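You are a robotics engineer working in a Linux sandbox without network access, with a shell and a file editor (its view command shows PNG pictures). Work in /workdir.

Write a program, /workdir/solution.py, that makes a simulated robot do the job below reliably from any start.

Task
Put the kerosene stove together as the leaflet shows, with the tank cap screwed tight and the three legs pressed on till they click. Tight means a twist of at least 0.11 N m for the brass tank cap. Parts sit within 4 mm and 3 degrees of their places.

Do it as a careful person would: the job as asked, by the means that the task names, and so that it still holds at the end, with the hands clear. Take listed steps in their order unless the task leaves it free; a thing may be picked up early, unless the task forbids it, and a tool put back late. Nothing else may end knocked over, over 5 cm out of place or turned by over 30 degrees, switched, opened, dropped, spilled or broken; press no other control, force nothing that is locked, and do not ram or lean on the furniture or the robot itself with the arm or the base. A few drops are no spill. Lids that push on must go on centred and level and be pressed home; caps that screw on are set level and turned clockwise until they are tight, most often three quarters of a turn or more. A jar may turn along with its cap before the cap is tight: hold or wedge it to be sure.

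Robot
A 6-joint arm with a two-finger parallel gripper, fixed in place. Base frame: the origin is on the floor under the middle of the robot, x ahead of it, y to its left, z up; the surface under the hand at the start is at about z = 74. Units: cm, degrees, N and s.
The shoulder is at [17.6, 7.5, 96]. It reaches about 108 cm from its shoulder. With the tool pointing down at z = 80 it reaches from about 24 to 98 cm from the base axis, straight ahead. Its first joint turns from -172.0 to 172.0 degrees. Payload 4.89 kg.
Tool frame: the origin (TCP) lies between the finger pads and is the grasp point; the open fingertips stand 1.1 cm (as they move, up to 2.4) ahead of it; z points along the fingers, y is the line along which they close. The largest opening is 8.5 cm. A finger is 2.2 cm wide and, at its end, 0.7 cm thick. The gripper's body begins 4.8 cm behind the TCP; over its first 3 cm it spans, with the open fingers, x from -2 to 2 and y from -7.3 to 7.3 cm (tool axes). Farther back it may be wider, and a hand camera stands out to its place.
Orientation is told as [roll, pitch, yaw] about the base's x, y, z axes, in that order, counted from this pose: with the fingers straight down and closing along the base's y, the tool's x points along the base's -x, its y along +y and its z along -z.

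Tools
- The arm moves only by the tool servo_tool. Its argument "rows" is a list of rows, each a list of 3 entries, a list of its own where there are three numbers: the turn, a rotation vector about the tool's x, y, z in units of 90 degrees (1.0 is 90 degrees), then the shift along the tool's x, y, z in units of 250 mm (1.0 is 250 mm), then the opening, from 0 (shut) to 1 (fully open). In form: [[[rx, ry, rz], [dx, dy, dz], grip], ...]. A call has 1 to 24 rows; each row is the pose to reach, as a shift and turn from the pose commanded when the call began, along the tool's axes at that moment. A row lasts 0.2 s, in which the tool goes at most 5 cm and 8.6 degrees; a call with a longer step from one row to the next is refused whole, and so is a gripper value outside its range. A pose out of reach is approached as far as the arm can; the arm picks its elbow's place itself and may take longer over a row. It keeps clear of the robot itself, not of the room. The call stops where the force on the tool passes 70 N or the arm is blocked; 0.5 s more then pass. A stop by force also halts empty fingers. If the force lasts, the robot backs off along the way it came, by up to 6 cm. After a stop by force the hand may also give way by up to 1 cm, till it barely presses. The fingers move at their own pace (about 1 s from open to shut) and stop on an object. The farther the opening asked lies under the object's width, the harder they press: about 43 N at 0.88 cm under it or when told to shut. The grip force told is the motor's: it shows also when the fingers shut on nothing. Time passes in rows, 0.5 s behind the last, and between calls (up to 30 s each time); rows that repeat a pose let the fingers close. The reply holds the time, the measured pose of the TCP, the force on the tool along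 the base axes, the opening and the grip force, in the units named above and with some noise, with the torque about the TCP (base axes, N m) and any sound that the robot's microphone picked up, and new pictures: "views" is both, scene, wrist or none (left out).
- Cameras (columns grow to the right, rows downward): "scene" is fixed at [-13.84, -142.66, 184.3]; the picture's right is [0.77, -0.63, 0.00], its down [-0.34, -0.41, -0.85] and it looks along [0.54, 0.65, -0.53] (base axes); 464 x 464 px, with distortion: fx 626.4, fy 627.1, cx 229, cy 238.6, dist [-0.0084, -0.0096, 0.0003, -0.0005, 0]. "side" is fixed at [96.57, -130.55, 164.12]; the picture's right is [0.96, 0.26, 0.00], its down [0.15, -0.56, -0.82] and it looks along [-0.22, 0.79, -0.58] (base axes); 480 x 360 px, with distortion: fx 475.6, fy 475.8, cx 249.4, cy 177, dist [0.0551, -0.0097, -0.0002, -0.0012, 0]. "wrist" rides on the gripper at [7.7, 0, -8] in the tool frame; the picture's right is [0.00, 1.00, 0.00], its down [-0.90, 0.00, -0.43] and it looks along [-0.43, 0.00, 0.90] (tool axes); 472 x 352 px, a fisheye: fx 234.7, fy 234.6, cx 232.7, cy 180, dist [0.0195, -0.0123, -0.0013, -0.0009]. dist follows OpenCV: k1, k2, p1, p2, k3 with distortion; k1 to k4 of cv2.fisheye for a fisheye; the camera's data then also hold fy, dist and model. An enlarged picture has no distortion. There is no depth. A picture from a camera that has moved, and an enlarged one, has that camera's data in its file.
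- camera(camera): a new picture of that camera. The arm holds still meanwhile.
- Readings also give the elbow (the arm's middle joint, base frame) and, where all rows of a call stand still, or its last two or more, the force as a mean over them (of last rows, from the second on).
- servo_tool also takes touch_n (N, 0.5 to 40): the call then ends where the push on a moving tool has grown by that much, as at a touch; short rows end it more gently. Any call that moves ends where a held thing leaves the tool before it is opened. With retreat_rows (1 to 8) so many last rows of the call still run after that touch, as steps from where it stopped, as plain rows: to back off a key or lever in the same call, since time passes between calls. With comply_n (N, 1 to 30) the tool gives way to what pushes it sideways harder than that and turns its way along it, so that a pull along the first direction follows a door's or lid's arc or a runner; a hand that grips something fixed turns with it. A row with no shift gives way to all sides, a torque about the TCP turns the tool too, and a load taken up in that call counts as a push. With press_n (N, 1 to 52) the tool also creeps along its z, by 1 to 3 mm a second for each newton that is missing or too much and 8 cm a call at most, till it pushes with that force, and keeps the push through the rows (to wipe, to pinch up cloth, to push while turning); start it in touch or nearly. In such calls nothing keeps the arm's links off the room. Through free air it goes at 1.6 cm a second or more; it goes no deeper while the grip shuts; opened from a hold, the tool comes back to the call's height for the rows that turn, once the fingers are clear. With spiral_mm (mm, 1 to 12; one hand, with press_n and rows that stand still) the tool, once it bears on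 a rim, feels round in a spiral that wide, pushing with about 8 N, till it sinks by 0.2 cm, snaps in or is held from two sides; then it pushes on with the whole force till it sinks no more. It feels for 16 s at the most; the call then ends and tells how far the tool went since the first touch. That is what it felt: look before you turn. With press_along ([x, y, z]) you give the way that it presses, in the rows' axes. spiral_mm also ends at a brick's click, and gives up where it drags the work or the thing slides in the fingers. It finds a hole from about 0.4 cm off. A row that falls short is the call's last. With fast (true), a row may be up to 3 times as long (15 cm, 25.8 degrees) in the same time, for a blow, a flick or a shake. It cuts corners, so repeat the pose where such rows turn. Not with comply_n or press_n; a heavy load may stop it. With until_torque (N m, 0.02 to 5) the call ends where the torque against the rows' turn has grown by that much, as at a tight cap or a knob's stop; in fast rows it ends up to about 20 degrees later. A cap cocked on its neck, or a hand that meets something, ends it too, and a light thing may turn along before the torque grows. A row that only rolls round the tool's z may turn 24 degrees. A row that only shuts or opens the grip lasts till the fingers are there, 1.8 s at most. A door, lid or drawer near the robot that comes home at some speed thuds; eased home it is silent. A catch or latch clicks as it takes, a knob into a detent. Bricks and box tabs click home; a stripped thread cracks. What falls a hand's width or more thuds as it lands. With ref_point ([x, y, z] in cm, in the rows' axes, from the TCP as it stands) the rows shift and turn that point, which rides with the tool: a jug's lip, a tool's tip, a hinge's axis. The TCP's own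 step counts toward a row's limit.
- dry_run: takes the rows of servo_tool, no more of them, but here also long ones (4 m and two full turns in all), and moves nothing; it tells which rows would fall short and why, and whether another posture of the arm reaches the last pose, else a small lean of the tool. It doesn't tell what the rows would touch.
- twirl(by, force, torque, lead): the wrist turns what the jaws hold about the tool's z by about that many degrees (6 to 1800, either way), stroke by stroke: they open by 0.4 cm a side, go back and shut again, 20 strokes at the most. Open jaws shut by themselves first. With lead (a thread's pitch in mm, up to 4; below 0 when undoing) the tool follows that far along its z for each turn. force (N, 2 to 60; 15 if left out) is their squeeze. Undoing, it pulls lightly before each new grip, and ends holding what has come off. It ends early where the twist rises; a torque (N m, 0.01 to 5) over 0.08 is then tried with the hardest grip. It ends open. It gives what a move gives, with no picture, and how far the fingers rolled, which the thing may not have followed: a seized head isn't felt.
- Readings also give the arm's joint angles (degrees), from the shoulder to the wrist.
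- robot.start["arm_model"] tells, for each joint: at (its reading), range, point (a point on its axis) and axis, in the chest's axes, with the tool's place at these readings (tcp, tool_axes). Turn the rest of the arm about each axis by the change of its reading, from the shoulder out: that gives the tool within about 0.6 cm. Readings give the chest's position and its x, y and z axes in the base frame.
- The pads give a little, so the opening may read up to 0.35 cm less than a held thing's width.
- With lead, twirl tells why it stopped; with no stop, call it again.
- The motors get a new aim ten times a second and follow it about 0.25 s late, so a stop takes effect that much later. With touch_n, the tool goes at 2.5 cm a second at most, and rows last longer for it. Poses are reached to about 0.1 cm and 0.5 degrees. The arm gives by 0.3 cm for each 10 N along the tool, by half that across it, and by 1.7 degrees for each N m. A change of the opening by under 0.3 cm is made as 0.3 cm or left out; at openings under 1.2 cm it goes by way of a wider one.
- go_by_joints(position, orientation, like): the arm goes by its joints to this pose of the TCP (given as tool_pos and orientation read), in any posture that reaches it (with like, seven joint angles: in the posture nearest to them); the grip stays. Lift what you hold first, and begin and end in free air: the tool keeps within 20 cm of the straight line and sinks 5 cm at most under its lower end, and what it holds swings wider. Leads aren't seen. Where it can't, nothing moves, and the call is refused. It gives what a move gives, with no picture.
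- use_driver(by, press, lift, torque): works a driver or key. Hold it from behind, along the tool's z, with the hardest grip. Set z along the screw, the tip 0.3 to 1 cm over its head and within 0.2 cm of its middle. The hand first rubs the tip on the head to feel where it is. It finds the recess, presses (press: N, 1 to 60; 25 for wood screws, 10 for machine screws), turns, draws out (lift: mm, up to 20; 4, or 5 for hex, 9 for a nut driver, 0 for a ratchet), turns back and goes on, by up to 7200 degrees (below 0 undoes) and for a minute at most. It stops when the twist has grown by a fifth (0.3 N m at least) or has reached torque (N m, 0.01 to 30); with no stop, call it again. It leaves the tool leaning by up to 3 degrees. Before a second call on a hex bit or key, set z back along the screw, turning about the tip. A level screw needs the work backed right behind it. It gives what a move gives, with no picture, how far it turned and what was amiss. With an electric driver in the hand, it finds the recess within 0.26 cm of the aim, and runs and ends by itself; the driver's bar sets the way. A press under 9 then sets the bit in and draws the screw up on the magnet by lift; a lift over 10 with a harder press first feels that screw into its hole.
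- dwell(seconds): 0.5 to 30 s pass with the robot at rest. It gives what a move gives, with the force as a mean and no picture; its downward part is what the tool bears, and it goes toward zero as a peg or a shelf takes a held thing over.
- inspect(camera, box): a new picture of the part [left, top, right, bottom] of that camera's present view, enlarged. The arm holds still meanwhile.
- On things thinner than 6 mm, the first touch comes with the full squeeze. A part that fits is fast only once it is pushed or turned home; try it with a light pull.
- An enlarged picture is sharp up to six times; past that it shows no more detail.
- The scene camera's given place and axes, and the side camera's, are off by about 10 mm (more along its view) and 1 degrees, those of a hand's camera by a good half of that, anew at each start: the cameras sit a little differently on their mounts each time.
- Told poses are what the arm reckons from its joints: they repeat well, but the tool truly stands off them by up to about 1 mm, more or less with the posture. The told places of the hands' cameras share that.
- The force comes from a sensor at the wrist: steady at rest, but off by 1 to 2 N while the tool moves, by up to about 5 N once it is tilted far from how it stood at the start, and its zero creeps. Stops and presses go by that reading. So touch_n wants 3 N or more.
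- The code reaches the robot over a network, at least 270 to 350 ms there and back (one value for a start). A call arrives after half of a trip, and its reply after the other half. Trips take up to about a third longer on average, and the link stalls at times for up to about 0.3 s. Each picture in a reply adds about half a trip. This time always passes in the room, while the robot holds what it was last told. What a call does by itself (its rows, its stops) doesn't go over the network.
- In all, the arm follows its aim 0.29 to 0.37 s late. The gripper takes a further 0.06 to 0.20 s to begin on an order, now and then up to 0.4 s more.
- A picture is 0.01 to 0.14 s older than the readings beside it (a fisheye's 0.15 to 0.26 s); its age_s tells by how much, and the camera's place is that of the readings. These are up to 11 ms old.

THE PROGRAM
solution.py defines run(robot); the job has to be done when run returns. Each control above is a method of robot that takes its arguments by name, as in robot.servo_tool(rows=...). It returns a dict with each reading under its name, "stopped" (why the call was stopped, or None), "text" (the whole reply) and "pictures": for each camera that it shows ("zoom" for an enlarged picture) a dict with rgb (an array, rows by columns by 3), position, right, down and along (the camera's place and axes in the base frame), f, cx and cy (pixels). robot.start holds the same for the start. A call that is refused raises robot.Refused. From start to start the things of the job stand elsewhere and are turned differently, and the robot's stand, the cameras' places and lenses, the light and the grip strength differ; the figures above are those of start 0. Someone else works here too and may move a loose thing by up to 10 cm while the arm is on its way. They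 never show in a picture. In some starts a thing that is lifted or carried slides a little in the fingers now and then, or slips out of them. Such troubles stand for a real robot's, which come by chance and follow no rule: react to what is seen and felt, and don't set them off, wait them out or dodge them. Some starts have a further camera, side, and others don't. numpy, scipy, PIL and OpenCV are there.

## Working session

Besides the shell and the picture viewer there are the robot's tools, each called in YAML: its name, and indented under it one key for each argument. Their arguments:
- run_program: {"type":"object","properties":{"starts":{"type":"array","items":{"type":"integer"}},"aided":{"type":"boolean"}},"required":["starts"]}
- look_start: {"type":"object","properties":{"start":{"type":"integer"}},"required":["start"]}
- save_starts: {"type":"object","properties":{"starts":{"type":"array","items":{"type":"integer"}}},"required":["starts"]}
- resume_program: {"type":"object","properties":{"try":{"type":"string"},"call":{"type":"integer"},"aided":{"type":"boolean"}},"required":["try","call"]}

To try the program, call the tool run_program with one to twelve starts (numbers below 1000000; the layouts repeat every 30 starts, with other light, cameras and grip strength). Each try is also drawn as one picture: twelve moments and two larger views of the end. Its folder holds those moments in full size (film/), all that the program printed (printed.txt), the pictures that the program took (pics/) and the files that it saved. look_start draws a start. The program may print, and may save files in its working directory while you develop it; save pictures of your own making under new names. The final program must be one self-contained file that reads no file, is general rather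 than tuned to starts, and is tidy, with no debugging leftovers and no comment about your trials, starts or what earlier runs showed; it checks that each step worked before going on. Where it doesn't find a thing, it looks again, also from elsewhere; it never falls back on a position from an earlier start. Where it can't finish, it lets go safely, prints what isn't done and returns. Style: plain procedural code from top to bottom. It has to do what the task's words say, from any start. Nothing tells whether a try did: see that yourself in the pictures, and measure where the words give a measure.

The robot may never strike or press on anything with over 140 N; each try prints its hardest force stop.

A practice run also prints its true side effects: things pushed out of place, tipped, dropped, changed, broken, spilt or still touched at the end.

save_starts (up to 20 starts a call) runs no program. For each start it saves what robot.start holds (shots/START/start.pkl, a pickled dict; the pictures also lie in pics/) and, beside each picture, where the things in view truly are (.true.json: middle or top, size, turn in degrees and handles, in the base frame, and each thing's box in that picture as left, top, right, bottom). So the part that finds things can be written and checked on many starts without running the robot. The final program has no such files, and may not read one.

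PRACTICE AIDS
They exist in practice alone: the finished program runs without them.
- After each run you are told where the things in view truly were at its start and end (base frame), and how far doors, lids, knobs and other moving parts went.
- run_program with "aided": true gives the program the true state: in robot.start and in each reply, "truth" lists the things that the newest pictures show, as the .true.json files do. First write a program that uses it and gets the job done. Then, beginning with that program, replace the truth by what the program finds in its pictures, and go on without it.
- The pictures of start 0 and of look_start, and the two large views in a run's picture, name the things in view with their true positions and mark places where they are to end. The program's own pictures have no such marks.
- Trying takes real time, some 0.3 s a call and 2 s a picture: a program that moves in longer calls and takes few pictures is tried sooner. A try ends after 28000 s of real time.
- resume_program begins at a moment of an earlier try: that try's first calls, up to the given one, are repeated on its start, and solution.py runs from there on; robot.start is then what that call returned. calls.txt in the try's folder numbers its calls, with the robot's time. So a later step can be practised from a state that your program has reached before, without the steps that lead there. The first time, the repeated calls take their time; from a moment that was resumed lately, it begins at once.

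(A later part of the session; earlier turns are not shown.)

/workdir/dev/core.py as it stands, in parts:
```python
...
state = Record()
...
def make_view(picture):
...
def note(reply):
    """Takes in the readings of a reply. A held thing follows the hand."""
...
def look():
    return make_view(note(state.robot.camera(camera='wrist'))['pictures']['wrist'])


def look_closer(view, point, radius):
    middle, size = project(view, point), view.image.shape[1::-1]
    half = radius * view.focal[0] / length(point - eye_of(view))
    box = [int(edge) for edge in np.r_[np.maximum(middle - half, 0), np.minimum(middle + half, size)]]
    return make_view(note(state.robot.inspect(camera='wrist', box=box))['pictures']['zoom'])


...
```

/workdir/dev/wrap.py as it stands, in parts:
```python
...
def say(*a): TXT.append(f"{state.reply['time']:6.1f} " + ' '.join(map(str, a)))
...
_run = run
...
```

```bash
cd /workdir/dev; sed -n 800,1200p core.py; cat wrap.py
```

```text
    if thing.kind in ('wide sleeve', 'jacket'):
        # A far sleeve is pinched by its near wall with the hand leaning outward, and swings into line with the fingers.
        outward = bearing(thing.pos) - yaw_of(thing.axes)
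        rim = thing.model.height * UP - grip.wall * heading(outward)
        for lean in range(4, 62, 2):
            for side in (1, -1):
                axes = tool_axes(outward + 90 * side, -lean * heading(outward + 90))
                depth = thing.model.height - grip.tip + 0.6 * np.sin(np.radians(lean))
                yield rim - (ahead - depth) * axes[:, 2], axes, opening + 4 * np.tan(np.radians(lean)), 0


def choose_grasp(thing):
    options = list(grasps(thing))
    costs = [pose_cost(thing.pos + thing.axes @ pos, thing.axes @ axes, opening, thing.name) + extra
             for pos, axes, opening, extra in options]
    if min(costs) > 700:
        raise Unfinished(f'the {thing.name} cannot be reached')
    return options[np.argmin(costs)][:3]


def measure_held(views, spread):
    """Measures how the held thing sits in the fingers."""
    thing = state.held
    if thing.kind == 'leg':
        spread = np.multiply(spread, [1, 0.4, 1, 0.2, 0.4, 0])
    found = fit([thing], views, spread, state.pos + 1.5 * state.axes[:, 2], state.axes)
    state.in_hand = state.axes.T @ (thing.pos - state.pos), state.axes.T @ thing.axes
    return found


def follow_held(view):
    """Measures the held thing again, allowing for a slide in the fingers."""
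    check_hold()
    thing, before = state.held, state.in_hand
    for spread in ([0.15, 0.1, 0.5, 1.5, 1.5, 1], [0.4, 0.2, 1, 5, 8, 3]):
        if measure_held([view], spread) > 0.3:
            return
        state.in_hand = before
        note(state.reply)
    raise Retry(f'the {thing.name} is not seen in the fingers')


def pick_up(name):
    thing = locate(name)
    offset, turn, opening = choose_grasp(thing)
    axes = thing.axes @ turn
    back = -axes[:, 2]
    pos = thing.pos + thing.axes @ offset
    travel(pos + back * max(5, (safe_height() - pos[2]) / back[2]), axes, opening)
    for distance in (5, 0):
        bumped = move(pos + distance * back, axes, step=1.5 if distance else 0.5, touch_n=5)
        if (bumped and length(state.pos - pos) > 0.6) or not confirm(thing, look(), [0.25, 0.25, 0, 0, 0, 1.5]):
            move(state.aim + 5 * back, step=1.5)
            raise Retry(f'the {name} is no longer where it was seen')
        if distance:
            pos = thing.pos + thing.axes @ offset
            axes = thing.axes @ turn if thing.kind in ('top ring', 'pan support') else axes
    set_opening(0)
    if abs(state.reply['opening'] - thing.handling.width) > min(0.5, 0.6 * thing.handling.width):
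        set_opening(opening)
        move(state.aim + 5 * back, step=1.5)
        raise Retry(f'the fingers did not close on the {name}')
    # The pads bring the part square to themselves, and its wall or its middle between them.
    closing, pinch = state.axes[:, 1], state.pos + 1.5 * state.axes[:, 2]
    shift_things([thing], 0, rot(lean_of(thing.axes[:, 2] - thing.axes[:, 2] @ closing * closing, thing.axes[:, 2])), pinch)
    beside = (thing.pos - pinch) @ closing
    shift_things([thing], (np.sign(beside) * thing.handling.wall - beside) * closing)
    state.held, state.in_hand = thing, (state.axes.T @ (thing.pos - state.pos), state.axes.T @ thing.axes)
    state.pegged.pop(name, None)
    move(state.aim + 3 * UP, step=0.75)
    follow_held(look())
    return thing


# ---------------------------------------------------------------- putting down

def hand_pose_for(pos, axes):
    """The tool's pose that gives the held thing this pose."""
    offset, turn = state.in_hand
    return pos - axes @ turn.T @ offset, axes @ turn.T


def level_axes(tool_yaw, yaw=None):
    """Axes for the held thing that set it level with the tool near tool_yaw, and at yaw if its turn matters."""
    axes = tool_axes(tool_yaw) @ state.in_hand[1]
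    own = yaw_of(rot(-lean_of(axes[:, 2])) @ axes)
    return spin(own if yaw is None else own + wrap(yaw - own, state.held.model.period))


def bring(pos, axes):
    """Brings the held thing exactly to a pose close by."""
    for attempt in range(3):
        turn = axes @ state.held.axes.T if attempt == 0 else np.eye(3)
        shift = pos - (state.pos + turn @ (state.held.pos - state.pos))
        if attempt and length(shift[:2]) < 0.04:
            return
        if move(state.aim + shift, turn @ state.aim_axes, step=0.5, turn=2, touch_n=6):
            return


def lower_till_touch(height):
    """Lowers the held thing till it bears on something, its foot at most a little under this height."""
    if state.held.pos[2] > height + 2.5 and move(state.aim - (state.held.pos[2] - height - 2) * UP, step=1.5, touch_n=4):
        return
    move(state.aim - (state.held.pos[2] - height + 0.7) * UP, step=0.2, touch_n=3.5)


def let_go():
    thing, state.held = state.held, None
    move(state.aim + 0.12 * UP)
    set_opening(thing.handling.release)
    move(state.aim - 7 * state.aim_axes[:, 2], step=2.5)


def put_on_table():
    """Stands the held thing on a free spot of the table, within easy reach."""
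    thing = state.held
    spots = [(a + b) / 2 for a in state.homes for b in state.homes]
    spots = [spot for spot in spots if 36 < length((spot - SHOULDER)[:2]) < 76]
    taken = np.vstack([corners_of(other)[:, :2] for other in others(thing.name)])

    def room(spot):
        return min(np.linalg.norm(taken - spot[:2], axis=1).min(), length((spot - state.things['tank'].pos)[:2]) - 13)

    spot = max(spots, key=lambda spot: min(room(spot) - thing.model.radius, 9) - 0.03 * length(spot - thing.pos))
    axes = min((spin(yaw) for yaw in range(0, 360, 15)),
               key=lambda axes: pose_cost(*hand_pose_for(spot, axes), thing.handling.release, thing.name))
    travel(*hand_pose_for(spot, axes))
    lower_till_touch(TABLE)
    let_go()
    thing.pos, thing.axes = np.r_[thing.pos[:2], TABLE], axes


# ---------------------------------------------------------------- fitting the parts

def seat_of(thing):
    """Where a part belongs: its foot, its yaw (None if that is free) and a yaw of the tool that suits the place."""
    tank = state.things['tank']
    yaw, tool_yaw, place = yaw_of(tank.axes), 0, (0, 0)
    if thing.name == 'cap':
        place = NECK
    if thing.name in LEGS:
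        place, tool_yaw = STUDS[LEGS.index(thing.name)], yaw + (50, -60, 60)[LEGS.index(thing.name)]
    pos = tank.pos + tank.axes @ np.r_[place, thing.handling.seat]
    carrier = state.things.get({'spreader': 'narrow sleeve', 'pan support': 'top ring'}.get(thing.name))
    if carrier:
        pos[:2] += 0.7 * (carrier.pos - pos)[:2]
    return pos, yaw if thing.name in ('top ring', 'pan support') else None, tool_yaw


def goal_of(thing, height, twist=0.0):
    pos, yaw, tool_yaw = seat_of(thing)
    return pos + height * UP, level_axes(tool_yaw, yaw) @ spin(twist)


def line_up(thing):
    """Measures the held part and the stove in one picture. False if the stove had to be looked for."""
    view = look()
    follow_held(view)
    if not follow_stove(view, [0.15, 0.15, 0, 0, 0, 0 if thing.name in ORDER[-2:] else 0.6]):
        return False
    if thing.kind in ('cap', 'leg') and thing.pos[2] < seat_of(thing)[0][2] + thing.handling.lead + 1:
        views = [view, look_closer(view, thing.pos - UP, 4.5)]
        measure_held(views, [0.08, 0.08, 0.15, 0.7, 0.7, 0])
        fit(stove(), views[1:], [0.06, 0.06, 0, 0, 0, 0])
    return True


def gap_over_seat(thing):
    follow_held(look())
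    return thing.pos[2] - seat_of(thing)[0][2]


def set_on_seat(thing):
    """Carries the held part to the stove and lowers it onto its seat."""
    lead, small = thing.handling.lead, thing.kind in ('cap', 'leg')
    # The finger inside the top ring's collar meets the jacket just before the ring is down on its pins.
    allowed = 0.8 if thing.name == 'top ring' else 0.4
    for _ in range(3):
        travel(*hand_pose_for(*goal_of(thing, lead)))
        if line_up(thing):
            break
    for twist in (0, 0, 1.2, -1.2):
        pos, axes = goal_of(thing, lead)
        if abs(thing.pos[2] - pos[2]) > 1 or twist:
            bring(np.r_[pos[:2], max(thing.pos[2], pos[2])], axes)
            move(state.aim + (pos[2] - thing.pos[2]) * UP, step=1.5, touch_n=4)
            if not line_up(thing):
                break
        bring(*goal_of(thing, 2.0, twist))
        lower_till_touch(seat_of(thing)[0][2])
        gap = gap_over_seat(thing)
        if small and allowed < gap < 2:
            move(wait=3, press_n=6, spiral_mm=3)
            gap = gap_over_seat(thing)
        if gap < allowed:
            return
        move(state.aim + lead * UP, step=1)
    raise Retry(f'the {thing.name} does not go down onto its seat')


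def screw_tight():
    """Turns the cap clockwise till the twist is well over what counts as tight."""
    first = yaw_and_lean(state.aim, state.aim_axes)[0]
    early = move(axes=spin(-120 - first) @ state.aim_axes, turn=15, press_n=4, until_torque=0.17)
    rolled = first - yaw_and_lean(state.pos, state.axes)[0]
    cap, state.held = state.held, None
    stopped = early
    for _ in range(4):
        if stopped:
            break
        reply = note(state.robot.twirl(by=400, force=30, torque=0.17, lead=2))
        rolled, stopped = rolled + abs(reply['fingers rolled']), reply['stopped']
    tight = 'torque' in str(stopped) and rolled > 270
    if not tight:
        note(state.robot.twirl(by=-min(rolled + 30, 1200), force=30, lead=-2))
    aim_at_present_pose()
    set_opening(cap.handling.release)
    move(state.aim + 7 * UP, step=2.5)
    follow_stove(look(), [0.6, 0.6, 0, 0, 0, 4])
    cap.pos = seat_of(cap)[0] - 0.45 * tight * UP
    if not tight:
        raise Retry('the cap did not run down its thread')


def press_till_click():
    for force in (12, 22, 32, 42, 50):
        if not state.clicked:
            move(wait=4, press_n=force)
    if not state.clicked:
        move(state.aim + 4 * UP, step=0.5)
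        raise Retry(f'the {state.held.name} did not click')


def is_in_place(thing, views):
    """Measures a part that was let go on the stove, and tells whether it sits where it belongs."""
    seat, yaw, _ = seat_of(thing)
    seat[2] -= {'cap': 0.45, 'leg': 0.1}.get(thing.kind, 0)
    level = np.r_[thing.pos[:2], seat[2]], spin(yaw_of(thing.axes))
    thing.pos, thing.axes = level
    loose = fit([thing], views, [0.4, 0.4, 0.6, 3, 3, 1.5])
    loose_pose = thing.pos, thing.axes
    thing.pos, thing.axes = level
    seated = fit([thing], views, [0.15, 0.15, 0, 0, 0, 1])
    if seated < 0.3 or loose > seated + 0.12:
        thing.pos, thing.axes = loose_pose
    if max(seated, loose) < 0.3:
        return False
    turned = 0 if yaw is None else abs(wrap(yaw_of(thing.axes) - yaw, thing.model.period))
    tank = state.things['tank']
    aside = length((thing.pos - (seat if thing.kind in ('cap', 'leg') else tank.pos))[:2])
    if aside > 0.38 or abs(thing.pos[2] - seat[2]) > 0.38 or tilt_of(thing) > 3 or turned > 2.8:
        return False
    if thing.kind in ('cap', 'leg'):
        thing.pos, thing.axes = seat, tank.axes
    return True


def views_of_stove():
    """Two pictures of the stove from above; its pose is measured afresh in them."""
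    top = max(part.pos[2] + part.model.height for part in stove())
    views = []
    for turn in (0, 60):
        point = np.r_[state.things['tank'].pos[:2], top - 2]
        view = look_at(point, turn, 26, 15)
        views = views + [view] if follow_stove(view) else [look()]
    rigid = [part for part in stove() if part.kind in ('tank', 'cap', 'leg')]
    if not state.things['top ring'].fitted:
        fit(rigid, views, [0.1, 0.1, 0, 0, 0, 0.5])
    return views


def fit_part(name):
    """One try at a part: picks it up, seats it, fastens it and checks it."""
    thing = state.held or pick_up(name)
    if thing.kind != 'leg' and length(lean_of(-state.in_hand[1][:, 2])) > 8:
        put_on_table()
        thing = pick_up(name)
    state.clicked = False
    set_on_seat(thing)
    if name == 'cap':
        screw_tight()
    else:
        if name in LEGS:
            press_till_click()
        let_go()
    view = look()
    if not (follow_stove(view) and is_in_place(thing, [view])) and not is_in_place(thing, views_of_stove()):
        raise Retry(f'the {name} does not sit in its place')
    thing.fitted = True


def check_stove():
    """The names of the fitted parts that are no longer seen in their places."""
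    views = views_of_stove()
    closed = state.things['top ring'].fitted
    shown = ['spreader', 'jacket'] + (['top ring', 'pan support'] if closed else ['wide sleeve', *LEGS])
    return [name for name in shown if not is_in_place(state.things[name], views)]


def assemble():
    find_everything()
    for name in ORDER:
        if name == 'top ring' and (astray := check_stove()):
            print('Not seen in place:', ', '.join(astray))
        for _ in range(7):
            try:
                fit_part(name)
                break
            except Retry as trouble:
                print(f'Again: {trouble}.')
                if not state.held:
                    move(state.aim + 3 * UP, step=1.5)
        else:
            raise Unfinished(f'the {name} could not be fitted')
        state.done.append(name)
        print(f'Fitted the {name}.')
    if astray := check_stove():
        raise Unfinished('not in place at the end: ' + ', '.join(astray))


def withdraw():
    """Puts down whatever is still held and takes the hand clear."""
    if state.held:
        put_on_table()
    travel(state.aim, state.aim_axes, FULL_OPENING)


def run(robot):
    vars(state).update(robot=robot, things={}, pegged=dict(zip(LEGS, PEGS)), homes=[], done=[], held=None,
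                       in_hand=None, clicked=False, mount=np.zeros(6), opening=FULL_OPENING)
    note(robot.start)
    aim_at_present_pose()
    try:
        assemble()
        print('The stove is put together.')
    except (Unfinished, Retry, robot.Refused) as trouble:
        print(f'Stopped: {trouble}. Not done:', ', '.join(name for name in ORDER if name not in state.done) or 'see above')
    try:
        withdraw()
    except (Retry, robot.Refused) as trouble:
        print(f'The hand could not be taken clear: {trouble}.')


# ======== DEV WRAPPER
import pickle, time, traceback, sys
np.set_printoptions(suppress=True, legacy='1.25', precision=2)
LOG = []; TXT = []
NAME={'stove tank':'tank','brass tank cap':'cap','narrow flame sleeve':'narrow sleeve','flame spreader':'spreader','wide flame sleeve':'wide sleeve','heat jacket':'jacket','peg board':'board','stove leg':'leg','stove top ring':'top ring','pan support':'pan support'}
def say(*a): TXT.append(f"{state.reply['time']:6.1f} " + ' '.join(map(str, a)))
_print = print
def print(*a): say('##', *a); _print(f"{state.reply['time']:.0f}", *a) if not str(a[0]).startswith('Fitted') else None
_make_view = make_view
def make_view(p):
    v = _make_view(p); v.n = len(LOG)
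    if state.reply.get('truth'): state.truth = state.reply['truth']
    LOG.append(dict(cam=p, pos=state.pos, axes=state.axes, opening=state.reply['opening'], truth=state.reply.get('truth'), time=state.reply['time'], mount=state.mount.copy(), held=state.held and state.held.name,
        tag=' '.join(f.name for f in traceback.extract_stack()[-4:-2]), things={n: (t.pos.copy(), t.axes.copy(), t.fitted) for n, t in state.things.items()}))
    return v
def terr(t):
    c = [u for u in getattr(state, 'truth', []) if NAME.get(u['name']) == t.kind]
    if not c: return ''
    u = min(c, key=lambda u: length(t.pos[:2] - u['centre'][:2])); h = {'tank': 10.2, 'cap': 1.5, 'spreader': 2.2, 'leg': 14.4, 'board': 2.8, 'pan support': 3.2}.get(t.kind, t.model.height)
    return f"err {t.pos + t.axes[:, 2] * h / 2 - u['centre']} true tilt {u['tilt']}"
_fit = fit
def fit(things, views, spread, *a, **k):
    p = things[0].pos; s = _fit(things, views, spread, *a, **k); t = things[0]
    say(f"  fit {sys._getframe(1).f_code.co_name} {t.name}+{len(things)-1} v{[v.n for v in views]} s={s:.2f} pos={t.pos} d={t.pos-p} tilt={tilt_of(t):.1f} yaw={yaw_of(t.axes):.1f}", terr(t), state.mount if 'mount_spread' in k else '')
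    return s
_move = move
def move(*a, **k):
    try: return _move(*a, **k)
    finally:
        r = state.reply
        if r['stopped'] or r.get('heard') or 'press_n' in k or k.get('wait'): say(f"  move {sys._getframe(1).f_code.co_name} p={r['tool_pos']} o={r['orientation']} F={r['contact_force']} w={r['opening']} {r.get('heard') or ''} {str(r['stopped'])[:60]}")
def traced(name):
    f = globals()[name]
    def g(*a, **k):
        r = f(*a, **k); say(name, [x if isinstance(x, str) else getattr(x, 'name', '') for x in a], '->', getattr(r, 'name', r) if name != 'choose_grasp' else (r[0], yaw_and_lean(a[0].pos, a[0].axes @ r[1]), r[2])); return r
    globals()[name] = g
for _n in ('search', 'gap_over_seat', 'is_in_place', 'choose_grasp', 'has_its_colour', 'put_on_table', 'screw_tight'): traced(_n)
_run = run
def run(robot):
    t0 = time.process_time()
    try: _run(robot)
    finally:
        _print('cpu', round(time.process_time() - t0), 'pics', len(LOG))
        pickle.dump(LOG, open('log.pkl', 'wb')); open('trace.txt', 'w').write('\n'.join(TXT))
```

```bash
cd /workdir/dev; python3 - <<'E'
s=open('core.py').read()
s=s.replace("return make_view(note(state.robot.camera(camera='wrist'))['pictures']['wrist'])","return make_view(state.robot.camera(camera='wrist')['pictures']['wrist'])")
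s=s.replace("return make_view(note(state.robot.inspect(camera='wrist', box=box))['pictures']['zoom'])","return make_view(state.robot.inspect(camera='wrist', box=box)['pictures']['zoom'])")
open('core.py','w').write(s)
w=open('wrap.py').read()
w=w.replace("""    if state.reply.get('truth'): state.truth = state.reply['truth']
""","")
w=w.replace("truth=state.reply.get('truth')","truth=getattr(state, 'truth', None)")
w=w.replace("""    try: _run(robot)
""","""    class Spy:
        start = robot.start; Refused = robot.Refused
        def __getattr__(self, n):
            def f(**k):
                r = getattr(robot, n)(**k)
                if r.get('truth'): state.truth = r['truth']
                if n == 'twirl': say('  twirl', k, r['text'][:400].replace('\\n', ' | '))
                return r
            return f
    try: _run(Spy())
""")
open('wrap.py','w').write(w)
E
cat core.py wrap.py > ../solution.py; ls; ls ../runs | tail -20
```

```text
a1.py
all_scene.png
all_side.png
all_wrist.png
an.py
col.py
core.py
e1.py
e10.py
e11.py
e2.py
e3.py
e4.py
e5.py
e6.py
e7.py
e8.py
e9.py
geo.py
he25.npy
he25b.npy
lay.py
lib0.py
lib1.py
m1.py
m2.py
m3.py
m4.py
m5.py
o.txt
o0.txt
o1.txt
ov.py
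ov2.py
sh.py
sheet.py
summ.py
summ.txt
summ2.py
t.png
t1.png
t2.png
ts.py
tt.py
tv.py
v.py
wrap.py
011_start25
012_start25
013_start25
014_start25
015_start25
016_start2
017_start0
017_start2
018_start0
018_start1
018_start12
018_start19
018_start3
018_start5
018_start8
018_start9
019_start0
019_start19
019_start3
019_start8
```

run_program:
  starts: [0,3,8,19]
  aided: true

```text
start 0: the program ran to its end; ended at 355 s after 152 calls; force stops 0; side effects: none; picture: runs/020_start0/film.png
truly, at the start (base frame, cm): stove tank middle [75.0, -5.0, 79.1], turned -90.0 degrees; narrow flame sleeve middle [60.5, -24.9, 77.3], turned -99.0 degrees; wide flame sleeve middle [73.7, -56.8, 78.1], turned 2.0 degrees; heat jacket middle [95.1, -54.8, 78.9], turned 40.0 degrees; flame spreader middle [52.2, -8.7, 75.1], turned -94.0 degrees; stove top ring middle [83.4, 25.6, 74.8], turned -71.0 degrees; pan support middle [83.3, -29.6, 75.6], turned -50.0 degrees; brass tank cap middle [52.5, -0.1, 74.7], turned 138.0 degrees; stove leg middle [63.4, 24.2, 82.6], turned -113.0 degrees; stove leg middle [61.1, 18.8, 82.6], turned -113.0 degrees; stove leg middle [58.8, 13.5, 82.6], turned -113.0 degrees
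truly, at the end (base frame, cm): stove tank middle [75.1, -5.2, 79.1], turned -91.0 degrees; narrow flame sleeve middle [75.1, -5.1, 86.7], turned -69.0 degrees; wide flame sleeve middle [73.7, -56.8, 78.1], turned 2.0 degrees; heat jacket middle [95.1, -54.8, 78.9], turned 40.0 degrees; flame spreader middle [52.2, -8.7, 75.1], turned -94.0 degrees; stove top ring middle [83.4, 25.6, 74.8], turned -71.0 degrees; pan support middle [83.3, -29.6, 75.6], turned -50.0 degrees; brass tank cap middle [64.8, -6.8, 81.2], turned -157.0 degrees; stove leg middle [63.4, 24.2, 82.6], turned -113.0 degrees; stove leg middle [61.1, 18.8, 82.6], turned -113.0 degrees; stove leg middle [58.8, 13.5, 82.6], turned -113.0 degrees; peg board middle [61.1, 18.8, 75.4], turned -113.0 degrees
235 Again: the spreader is no longer where it was seen.
254 Again: the spreader is no longer where it was seen.
274 Again: the spreader is no longer where it was seen.
293 Again: the spreader is no longer where it was seen.
312 Again: the spreader is no longer where it was seen.
331 Again: the spreader is no longer where it was seen.
350 Again: the spreader is no longer where it was seen.
351 Stopped: the spreader could not be fitted. Not done: spreader, wide sleeve, jacket, leg 1, leg 2, leg 3, top ring, pan support
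cpu 28 pics 50

start 3: the program ran to its end; ended at 129 s after 56 calls; force stops 0; side effects: none; picture: runs/020_start3/film.png
truly, at the start (base frame, cm): stove tank middle [75.0, 0.0, 79.1], turned -90.0 degrees; narrow flame sleeve middle [66.5, -28.4, 77.3], turned -87.0 degrees; wide flame sleeve middle [55.4, -45.2, 78.1], turned 29.0 degrees; heat jacket middle [83.6, -47.3, 78.9], turned 173.0 degrees; flame spreader middle [47.0, -13.7, 75.1], turned 148.0 degrees; stove top ring middle [84.3, 32.1, 74.8], turned -83.0 degrees; pan support middle [83.2, -25.5, 75.6], turned 100.0 degrees; brass tank cap middle [61.2, 41.6, 74.7], turned -48.0 degrees; stove leg middle [52.0, 28.2, 82.6], turned -73.0 degrees; stove leg middle [53.7, 22.6, 82.6], turned -73.0 degrees; stove leg middle [55.4, 17.1, 82.6], turned -73.0 degrees; peg board middle [53.7, 22.6, 75.4], turned -73.0 degrees
truly, at the end (base frame, cm): stove tank middle [75.0, 0.0, 79.1], turned -90.0 degrees; narrow flame sleeve middle [66.5, -28.4, 77.3], turned -87.0 degrees; wide flame sleeve middle [55.4, -45.2, 78.1], turned 29.0 degrees; heat jacket middle [83.6, -47.3, 78.9], turned 173.0 degrees; flame spreader middle [47.0, -13.7, 75.1], turned 148.0 degrees; stove top ring middle [84.3, 32.1, 74.8], turned -83.0 degrees; pan support middle [83.2, -25.5, 75.6], turned 100.0 degrees; brass tank cap middle [51.4, -29.1, 74.7], turned -120.0 degrees; stove leg middle [52.0, 28.2, 82.6], turned -73.0 degrees; stove leg middle [53.7, 22.6, 82.6], turned -73.0 degrees; stove leg middle [55.4, 17.1, 82.6], turned -73.0 degrees
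94 Again: the cap is not seen in the fingers.
96 Again: the cap is not seen in the fingers.
98 Again: the cap is not seen in the fingers.
100 Again: the cap is not seen in the fingers.
101 Again: the cap is not seen in the fingers.
103 Again: the cap is not seen in the fingers.
105 Again: the cap is not seen in the fingers.
105 Stopped: the cap could not be fitted. Not done: cap, narrow sleeve, spreader, wide sleeve, jacket, leg 1, leg 2, leg 3, top ring, pan support
cpu 23 pics 22

start 8: the program ran to its end; ended at 374 s after 152 calls; force stops 0; side effects: none; picture: runs/020_start8/film.png
truly, at the start (base frame, cm): stove tank middle [70.0, -5.0, 79.1], turned -90.0 degrees; narrow flame sleeve middle [59.2, -26.5, 77.3], turned -87.0 degrees; wide flame sleeve middle [66.4, -50.6, 78.1], turned 68.0 degrees; heat jacket middle [88.4, -52.9, 78.9], turned 144.0 degrees; flame spreader middle [41.4, -21.3, 75.1], turned 81.0 degrees; stove top ring middle [76.1, 25.2, 74.8], turned -87.0 degrees; pan support middle [79.0, -28.5, 75.6], turned -45.0 degrees; brass tank cap middle [37.7, 14.2, 74.7], turned 97.0 degrees; stove leg middle [59.5, 28.3, 82.6], turned -90.0 degrees; stove leg middle [59.5, 22.5, 82.6], turned -90.0 degrees; stove leg middle [59.5, 16.7, 82.6], turned -90.0 degrees
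truly, at the end (base frame, cm): stove tank middle [69.7, -5.1, 79.1], turned -91.0 degrees; narrow flame sleeve middle [69.6, -5.1, 86.7], turned -43.0 degrees; wide flame sleeve middle [66.4, -50.6, 78.1], turned 68.0 degrees; heat jacket middle [88.4, -52.9, 78.9], turned 144.0 degrees; flame spreader middle [41.4, -21.3, 75.1], turned 81.0 degrees; stove top ring middle [76.1, 25.2, 74.8], turned -87.0 degrees; pan support middle [79.0, -28.5, 75.6], turned -45.0 degrees; brass tank cap middle [59.5, -6.7, 81.2], turned 88.0 degrees; stove leg middle [59.5, 28.3, 82.6], turned -90.0 degrees; stove leg middle [59.5, 22.5, 82.6], turned -90.0 degrees; stove leg middle [59.5, 16.7, 82.6], turned -90.0 degrees
249 Again: the spreader is no longer where it was seen.
269 Again: the spreader is no longer where it was seen.
289 Again: the spreader is no longer where it was seen.
309 Again: the spreader is no longer where it was seen.
329 Again: the spreader is no longer where it was seen.
349 Again: the spreader is no longer where it was seen.
369 Again: the spreader is no longer where it was seen.
370 Stopped: the spreader could not be fitted. Not done: spreader, wide sleeve, jacket, leg 1, leg 2, leg 3, top ring, pan support
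cpu 29 pics 51

start 19: the program ran to its end; ended at 386 s after 154 calls; force stops 0; side effects: none; picture: runs/020_start19/film.png
truly, at the start (base frame, cm): stove tank middle [65.9, -5.7, 79.1], turned -87.0 degrees; narrow flame sleeve middle [52.5, -34.2, 77.3], turned 75.0 degrees; wide flame sleeve middle [46.2, -59.5, 78.1], turned 116.0 degrees; heat jacket middle [71.7, -60.4, 78.9], turned 92.0 degrees; flame spreader middle [43.7, -13.7, 75.1], turned -37.0 degrees; stove top ring middle [82.7, 29.3, 74.8], turned 6.0 degrees; pan support middle [72.4, -34.8, 75.6], turned -33.0 degrees; brass tank cap middle [52.9, 37.8, 74.7], turned -71.0 degrees; stove leg middle [46.6, 14.3, 82.6], turned -112.0 degrees; stove leg middle [44.4, 8.9, 82.6], turned -112.0 degrees; stove leg middle [42.3, 3.5, 82.6], turned -112.0 degrees; peg board middle [44.4, 8.9, 75.4], turned -112.0 degrees
truly, at the end (base frame, cm): stove tank middle [65.5, -5.6, 79.1], turned -89.0 degrees; narrow flame sleeve middle [65.6, -5.5, 86.7], turned 117.0 degrees; wide flame sleeve middle [46.2, -59.5, 78.1], turned 116.0 degrees; heat jacket middle [71.7, -60.4, 78.9], turned 92.0 degrees; flame spreader middle [43.7, -13.7, 75.1], turned -37.0 degrees; stove top ring middle [82.7, 29.3, 74.8], turned 6.0 degrees; pan support middle [72.4, -34.8, 75.6], turned -33.0 degrees; brass tank cap middle [55.3, -7.6, 81.2], turned -102.0 degrees; stove leg middle [46.6, 14.3, 82.6], turned -112.0 degrees; stove leg middle [44.4, 8.9, 82.6], turned -112.0 degrees; stove leg middle [42.3, 3.5, 82.6], turned -112.0 degrees; peg board middle [44.4, 8.9, 75.4], turned -112.0 degrees
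262 Again: the spreader is no longer where it was seen.
283 Again: the spreader is no longer where it was seen.
302 Again: the spreader is no longer where it was seen.
322 Again: the spreader is no longer where it was seen.
342 Again: the spreader is no longer where it was seen.
361 Again: the spreader is no longer where it was seen.
380 Again: the spreader is no longer where it was seen.
382 Stopped: the spreader could not be fitted. Not done: spreader, wide sleeve, jacket, leg 1, leg 2, leg 3, top ring, pan support
cpu 28 pics 51
```

```bash
cd /workdir/runs; cut -c1-220 020_start0/trace.txt | head -120
```

```text
  16.2 has_its_colour ['tank', ''] -> True
  16.2   fit search tank+0 v[0] s=0.60 pos=[75.56 -4.12 73.  ] d=[ 1.01  0.88 -1.  ] tilt=0.0 yaw=0.0 err [ 0.56  0.88 -1.  ] true tilt 0 
  16.2   fit search tank+0 v[0] s=0.60 pos=[75.62 -4.05 72.93] d=[ 0.06  0.07 -0.07] tilt=0.0 yaw=0.4 err [ 0.62  0.95 -1.07] true tilt 0 
  16.2 has_its_colour ['tank', ''] -> True
  16.2 search ['tank', ''] -> tank
  16.2 has_its_colour ['tank', ''] -> True
  16.2   fit search tank+0 v[1] s=0.64 pos=[75.36 -4.35 73.07] d=[ 0.46  1.35 -0.93] tilt=0.0 yaw=0.0 err [ 0.36  0.65 -0.93] true tilt 0 
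  16.2   fit search tank+0 v[1] s=0.65 pos=[75.37 -4.29 73.03] d=[ 0.01  0.06 -0.04] tilt=0.0 yaw=0.5 err [ 0.37  0.71 -0.97] true tilt 0 
  16.2 has_its_colour ['tank', ''] -> True
  16.2 search ['tank', ''] -> tank
  16.2 has_its_colour ['tank', ''] -> True
  16.2   fit search tank+0 v[2] s=0.70 pos=[75.45 -4.35 73.37] d=[ 0.2  -0.05 -0.63] tilt=0.0 yaw=0.0 err [ 0.45  0.65 -0.63] true tilt 0 
  16.2   fit search tank+0 v[2] s=0.71 pos=[75.45 -4.35 73.36] d=[ 0.  0. -0.] tilt=0.0 yaw=0.3 err [ 0.45  0.65 -0.64] true tilt 0 
  16.2 has_its_colour ['tank', ''] -> True
  16.2 search ['tank', ''] -> tank
  16.2 has_its_colour ['tank', ''] -> True
  16.2   fit search tank+0 v[3] s=0.19 pos=[82.16 27.21 71.17] d=[ 0.96 -0.34 -2.83] tilt=0.0 yaw=0.0 err [ 7.16 32.21 -2.83] true tilt 0 
  16.2   fit search tank+0 v[3] s=0.21 pos=[82.28 27.13 70.82] d=[ 0.12 -0.09 -0.35] tilt=0.0 yaw=-46.8 err [ 7.28 32.13 -3.18] true tilt 0 
  16.2 has_its_colour ['tank', ''] -> True
  16.2   fit search tank+0 v[3] s=0.61 pos=[75.6  -4.31 73.23] d=[ 0.35 -1.41 -0.77] tilt=0.0 yaw=0.0 err [ 0.6   0.69 -0.77] true tilt 0 
  16.2   fit search tank+0 v[3] s=0.62 pos=[75.62 -4.43 73.13] d=[ 0.03 -0.12 -0.1 ] tilt=0.0 yaw=0.1 err [ 0.62  0.57 -0.87] true tilt 0 
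  16.2 has_its_colour ['tank', ''] -> True
  16.2 search ['tank', ''] -> tank
  16.2 has_its_colour ['tank', ''] -> True
  16.2   fit search tank+0 v[4] s=0.64 pos=[75.68 -4.28 73.16] d=[ 0.78 -1.03 -0.84] tilt=0.0 yaw=0.0 err [ 0.68  0.72 -0.84] true tilt 0 
  16.2   fit search tank+0 v[4] s=0.67 pos=[75.88 -4.46 72.93] d=[ 0.2  -0.18 -0.23] tilt=0.0 yaw=118.7 err [ 0.88  0.54 -1.07] true tilt 0 
  16.2 has_its_colour ['tank', ''] -> True
  16.2 search ['tank', ''] -> tank
  16.2 has_its_colour ['tank', ''] -> True
  16.2   fit search tank+0 v[5] s=0.62 pos=[75.51 -4.18 73.34] d=[ 0.61 -0.23 -0.66] tilt=0.0 yaw=0.0 err [ 0.51  0.82 -0.66] true tilt 0 
  16.2   fit search tank+0 v[5] s=0.62 pos=[75.54 -4.18 73.3 ] d=[ 0.04  0.01 -0.05] tilt=0.0 yaw=0.3 err [ 0.54  0.82 -0.7 ] true tilt 0 
  16.2 has_its_colour ['tank', ''] -> True
  16.2 search ['tank', ''] -> tank
  30.4   fit find_tank_and_calibrate tank+0 v[2, 6] s=0.73 pos=[75.54 -4.59 74.  ] d=[ 0.09 -0.24  0.  ] tilt=0.0 yaw=1.2 err [0.54 0.41 0.  ] true tilt 0 [-0.44  0.43 -0.51  0.2   0.47 -0.67]
  34.0   fit find_tank_and_calibrate tank+0 v[2, 6, 7] s=0.75 pos=[75.03 -5.11 74.  ] d=[-0.5  -0.52  0.  ] tilt=0.0 yaw=0.8 err [ 0.03 -0.11  0.  ] true tilt 0 [-0.93  0.04 -0.74  0.25  0.32 -0.34]
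  38.0   fit find_tank_and_calibrate tank+0 v[2, 6, 7, 8] s=0.74 pos=[75.01 -5.06 74.  ] d=[-0.03  0.04  0.  ] tilt=0.0 yaw=0.5 err [ 0.01 -0.06  0.  ] true tilt 0 [-0.89  0.13 -0.75  0.38  0.25 -0.03]
  42.0   fit find_tank_and_calibrate tank+0 v[2, 6, 7, 8, 9] s=0.75 pos=[75.01 -5.06 74.  ] d=[0.01 0.   0.  ] tilt=0.0 yaw=0.5 err [ 0.01 -0.06  0.  ] true tilt 0 [-0.88  0.12 -0.76  0.36  0.21  0.06]
  45.9   fit find_tank_and_calibrate tank+0 v[2, 6, 7, 8, 9, 10] s=0.75 pos=[75.02 -5.06 74.  ] d=[0.01 0.01 0.  ] tilt=0.0 yaw=0.3 err [ 0.02 -0.06  0.  ] true tilt 0 [-0.87  0.1  -0.76  0.29  0.16  0.19]
  45.9   fit find_tank_and_calibrate tank+0 v[6, 7, 8, 9, 10, 2, 1, 5, 3] s=0.71 pos=[75.02 -5.05 74.  ] d=[-0.01  0.    0.  ] tilt=0.0 yaw=-0.0 err [ 0.02 -0.05  0.  ] true tilt 0 [-0.8   0.05 -0.78  0.2  -0.03  0.46]
  45.9   fit find_tank_and_calibrate tank+0 v[6, 7, 8, 9, 10, 2, 1, 5, 3] s=0.71 pos=[75.02 -5.05 74.  ] d=[ 0. -0.  0.] tilt=0.0 yaw=-0.0 err [ 0.02 -0.05  0.  ] true tilt 0 [-0.8   0.05 -0.78  0.2  -0.03  0.46]
  45.9 has_its_colour ['top ring', ''] -> True
  45.9   fit search top ring+0 v[3, 2] s=0.69 pos=[83.34 25.46 74.  ] d=[0.04 0.01 0.  ] tilt=0.0 yaw=0.0 err [-0.06 -0.14  0.05] true tilt 0 
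  45.9   fit search top ring+0 v[3, 2] s=0.77 pos=[83.35 25.47 74.  ] d=[0.01 0.01 0.  ] tilt=0.0 yaw=19.2 err [-0.05 -0.13  0.05] true tilt 0 
  45.9 has_its_colour ['top ring', ''] -> True
  45.9 search ['top ring', ''] -> top ring
  45.9 has_its_colour ['jacket', ''] -> True
  45.9   fit search jacket+0 v[1, 0] s=0.75 pos=[ 95.17 -54.81  74.  ] d=[-0.03  0.24  0.  ] tilt=0.0 yaw=-0.0 err [ 0.07 -0.01  0.  ] true tilt 0 
  45.9 has_its_colour ['jacket', ''] -> True
  45.9 search ['jacket', ''] -> jacket
  45.9 has_its_colour ['board', ''] -> True
  45.9   fit search board+0 v[3, 2] s=0.56 pos=[61.08 18.7  74.  ] d=[ 0.18 -0.1   0.  ] tilt=0.0 yaw=66.8 err [-0.02 -0.1   0.  ] true tilt 0 
  45.9 has_its_colour ['board', ''] -> True
  45.9 search ['board', ''] -> board
  45.9 has_its_colour ['pan support', ''] -> True
  45.9   fit search pan support+0 v[1, 2] s=0.52 pos=[ 83.17 -29.61  74.  ] d=[-0.13 -0.11  0.  ] tilt=0.0 yaw=0.0 err [-0.13 -0.01  0.  ] true tilt 0 
  45.9   fit search pan support+0 v[1, 2] s=0.77 pos=[ 83.18 -29.62  74.  ] d=[ 0.01 -0.01  0.  ] tilt=0.0 yaw=40.4 err [-0.12 -0.02  0.  ] true tilt 0 
  45.9 has_its_colour ['pan support', ''] -> True
  45.9 search ['pan support', ''] -> pan support
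  45.9 has_its_colour ['narrow sleeve', ''] -> True
  45.9   fit search narrow sleeve+0 v[1, 0] s=0.58 pos=[ 60.48 -24.87  74.  ] d=[-0.07  0.08  0.  ] tilt=0.0 yaw=-0.0 err [-0.02  0.03  0.  ] true tilt 0 
  45.9 has_its_colour ['narrow sleeve', ''] -> True
  45.9 search ['narrow sleeve', ''] -> narrow sleeve
  45.9 has_its_colour ['wide sleeve', ''] -> True
  45.9   fit search wide sleeve+0 v[1, 0] s=0.59 pos=[ 73.74 -56.79  74.  ] d=[-0.11  0.01  0.  ] tilt=0.0 yaw=0.0 err [0.04 0.01 0.  ] true tilt 0 
  45.9 has_its_colour ['wide sleeve', ''] -> True
  45.9 search ['wide sleeve', ''] -> wide sleeve
  45.9 has_its_colour ['cap', ''] -> True
  45.9   fit search cap+0 v[5, 4] s=0.73 pos=[52.44 -0.25 74.  ] d=[-0.06 -0.15  0.  ] tilt=0.0 yaw=-0.0 err [-0.06 -0.15  0.05] true tilt 0 
  45.9 has_its_colour ['cap', ''] -> True
  45.9 search ['cap', ''] -> cap
  45.9 has_its_colour ['spreader', ''] -> True
  45.9   fit search spreader+0 v[5, 0] s=0.55 pos=[52.17 -8.78 74.  ] d=[0.02 0.07 0.  ] tilt=0.0 yaw=0.0 err [-0.03 -0.08  0.  ] true tilt 0 
  45.9   fit search spreader+0 v[5, 0] s=0.66 pos=[52.17 -8.79 74.  ] d=[ 0.   -0.01  0.  ] tilt=0.0 yaw=40.8 err [-0.03 -0.09  0.  ] true tilt 0 
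  45.9 has_its_colour ['spreader', ''] -> True
  45.9 search ['spreader', ''] -> spreader
  63.2 has_its_colour ['cap', ''] -> True
  63.2   fit search cap+0 v[11] s=0.63 pos=[52.41 -0.21 74.  ] d=[-0.03  0.04  0.  ] tilt=0.0 yaw=-0.0 err [-0.09 -0.11  0.05] true tilt 0 
  63.2 has_its_colour ['cap', ''] -> True
  63.2 search ['cap', '', '', ''] -> cap
  63.2 choose_grasp ['cap'] -> (array([0. , 0. , 2.6]), array([-60.,   0.,  -0.,   0.]), 5.0)
  72.7   fit confirm cap+0 v[12] s=0.55 pos=[52.49 -0.16 74.  ] d=[0.08 0.06 0.  ] tilt=0.0 yaw=-0.0 err [-0.01 -0.06  0.05] true tilt 0 
  72.7 has_its_colour ['cap', ''] -> True
  76.2   fit confirm cap+0 v[13] s=0.57 pos=[52.48 -0.12 74.  ] d=[-0.01  0.03  0.  ] tilt=0.0 yaw=-0.0 err [-0.02 -0.02  0.05] true tilt 0 
  76.2 has_its_colour ['cap', ''] -> True
  78.6   move set_opening p=[52.51, -0.19, 76.61] o=[-0.1, 0.2, -60.0] F=[-0.7, -0.4, 0.5] w=2.88  None
  80.3   fit measure_held cap+0 v[14] s=0.62 pos=[52.48 -0.14 76.96] d=[ 0.06 -0.04 -0.02] tilt=0.3 yaw=-0.0 err [-0.02  0.06  0.01] true tilt 0 
  85.9   fit measure_held cap+0 v[15] s=0.60 pos=[64.74 -6.9  92.47] d=[-0.07 -0.03  0.  ] tilt=0.3 yaw=60.2 err [0.03 0.   0.02] true tilt 1 
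  85.9   fit follow_stove tank+0 v[15] s=0.65 pos=[75.02 -5.04 74.  ] d=[0.01 0.01 0.  ] tilt=0.0 yaw=-0.0 err [ 0.02 -0.04  0.  ] true tilt 0 
  93.9   fit measure_held cap+0 v[16] s=0.64 pos=[64.72 -6.83 84.39] d=[-0.06 -0.03  0.1 ] tilt=0.0 yaw=60.1 err [-0.08 -0.03  0.04] true tilt 0 
  93.9   fit follow_stove tank+0 v[16] s=0.61 pos=[75.01 -5.03 74.  ] d=[-0.01  0.01  0.  ] tilt=0.0 yaw=0.0 err [ 0.01 -0.03  0.  ] true tilt 0 
  93.9   fit measure_held cap+0 v[16, 17] s=0.58 pos=[64.74 -6.8  84.41] d=[0.02 0.03 0.02] tilt=0.1 yaw=60.1 err [-0.06  0.    0.06] true tilt 0 
  93.9   fit line_up tank+0 v[17] s=0.46 pos=[75.03 -5.   74.  ] d=[0.03 0.03 0.  ] tilt=0.0 yaw=0.0 err [0.03 0.   0.  ] true tilt 0 
 102.1   move lower_till_touch p=[64.86, -6.8, 83.46] o=[0.0, 0.1, -0.4] F=[-0.1, 0.7, 0.8] w=2.88  stopped in row 12: the force on the tool changed by as much 
 102.1   fit measure_held cap+0 v[18] s=0.59 pos=[64.75 -6.8  80.86] d=[ 0.   -0.   -0.08] tilt=0.5 yaw=59.6 err [-0.06  0.    0.01] true tilt 0 
 102.1 gap_over_seat ['cap'] -> 0.012766441866588707
 105.0   move screw_tight p=[64.76, -6.83, 83.4] o=[0.0, -0.1, -120.1] F=[-2.5, -1.4, 2.3] w=2.88  None
 105.0   twirl {'by': 400, 'force': 30, 'torque': 0.17, 'lead': 2} time: 134.5 | tool_pos: [64.77, -6.78, 83.23] | orientation: [0.0, -0.3, -160.5] | contact_force: [0.6, -0.1, 0.4] | mean force: [0.41, 0.29, 0.36] | wri
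 134.5   twirl {'by': 400, 'force': 30, 'torque': 0.17, 'lead': 2} time: 170.7 | tool_pos: [64.78, -6.78, 83.2] | orientation: [-0.2, 0.1, -3.8] | contact_force: [-0.4, 0.8, -0.3] | mean force: [-0.09, 0.59, -0.44] | wri
 172.2   move set_opening p=[64.78, -6.78, 83.2] o=[-0.2, 0.1, -3.8] F=[0.0, 0.9, -0.3] w=4.99  None
 173.8   fit follow_stove tank+0 v[19] s=0.65 pos=[75.07 -5.24 74.  ] d=[ 0.04 -0.24  0.  ] tilt=0.0 yaw=-0.9 err [-0.03 -0.04  0.  ] true tilt 0 
 173.8 screw_tight [] -> None
 173.8   fit follow_stove tank+0 v[20] s=0.65 pos=[75.09 -5.24 74.  ] d=[ 0.02 -0.    0.  ] tilt=0.0 yaw=-1.0 err [-0.01 -0.04  0.  ] true tilt 0 
 173.8   fit is_in_place cap+0 v[20] s=0.59 pos=[64.77 -6.84 80.46] d=[-0.03  0.04  0.06] tilt=0.2 yaw=-60.1 err [-0.03 -0.04  0.01] true tilt 0 
 173.8   fit is_in_place cap+0 v[20] s=0.59 pos=[64.8  -6.84 80.4 ] d=[0.   0.04 0.  ] tilt=0.0 yaw=-60.1 err [ 0.   -0.04 -0.05] true tilt 0 
 173.8 is_in_place ['cap', ''] -> True
 173.8 ## Fitted the cap.
 178.0 has_its_colour ['narrow sleeve', ''] -> True
 178.0   fit search narrow sleeve+0 v[21] s=0.59 pos=[ 60.44 -24.88  74.  ] d=[-0.04 -0.01  0.  ] tilt=0.0 yaw=-0.0 err [-0.06  0.02  0.  ] true tilt 0 
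 178.0 has_its_colour ['narrow sleeve', ''] -> True
 178.0 search ['narrow sleeve', '', '', ''] -> narrow sleeve
 178.0 choose_grasp ['narrow sleeve'] -> (array([0.  , 0.  , 4.51]), array([-30.,   0.,  -0.,   0.]), 8.5)
 185.2   fit confirm narrow sleeve+0 v[22] s=0.63 pos=[ 60.49 -24.86  74.  ] d=[0.05 0.02 0.  ] tilt=0.0 yaw=0.0 err [-0.01  0.04  0.  ] true tilt 0 
 185.2 has_its_colour ['narrow sleeve', ''] -> True
 188.6   fit confirm narrow sleeve+0 v[23] s=0.62 pos=[ 60.5 -24.9  74. ] d=[ 0.01 -0.03  0.  ] tilt=0.0 yaw=0.0 err [-0.  0.  0.] true tilt 0 
 188.6 has_its_colour ['narrow sleeve', ''] -> True
 191.1   move set_opening p=[60.5, -24.89, 78.58] o=[-0.2, 0.0, -30.0] F=[0.2, -0.2, 0.2] w=7.2  None
 192.8   fit measure_held narrow sleeve+0 v[24] s=0.68 pos=[ 60.47 -24.89  76.94] d=[-0.01 -0.03  0.03] tilt=0.1 yaw=0.0 err [0.06 0.02 0.04] true tilt 0 
 198.6   fit measure_held narrow sleeve+0 v[25] s=0.67 pos=[75.03 -5.28 92.58] d=[-0.07 -0.   -0.01] tilt=0.1 yaw=30.0 err [0.04 0.02 0.08] true tilt 0 
 198.6   fit follow_stove tank+1 v[25] s=0.75 pos=[75.1  -5.26 74.  ] d=[ 0.01 -0.02  0.  ] tilt=0.0 yaw=-1.1 err [-0.   -0.06  0.  ] true tilt 0 
 206.1   fit measure_held narrow sleeve+0 v[26] s=0.64 pos=[75.15 -5.2  85.9 ] d=[ 0.04  0.01 -0.03] tilt=0.1 yaw=30.0 err [ 0.05 -0.   -0.  ] true tilt 0 
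```

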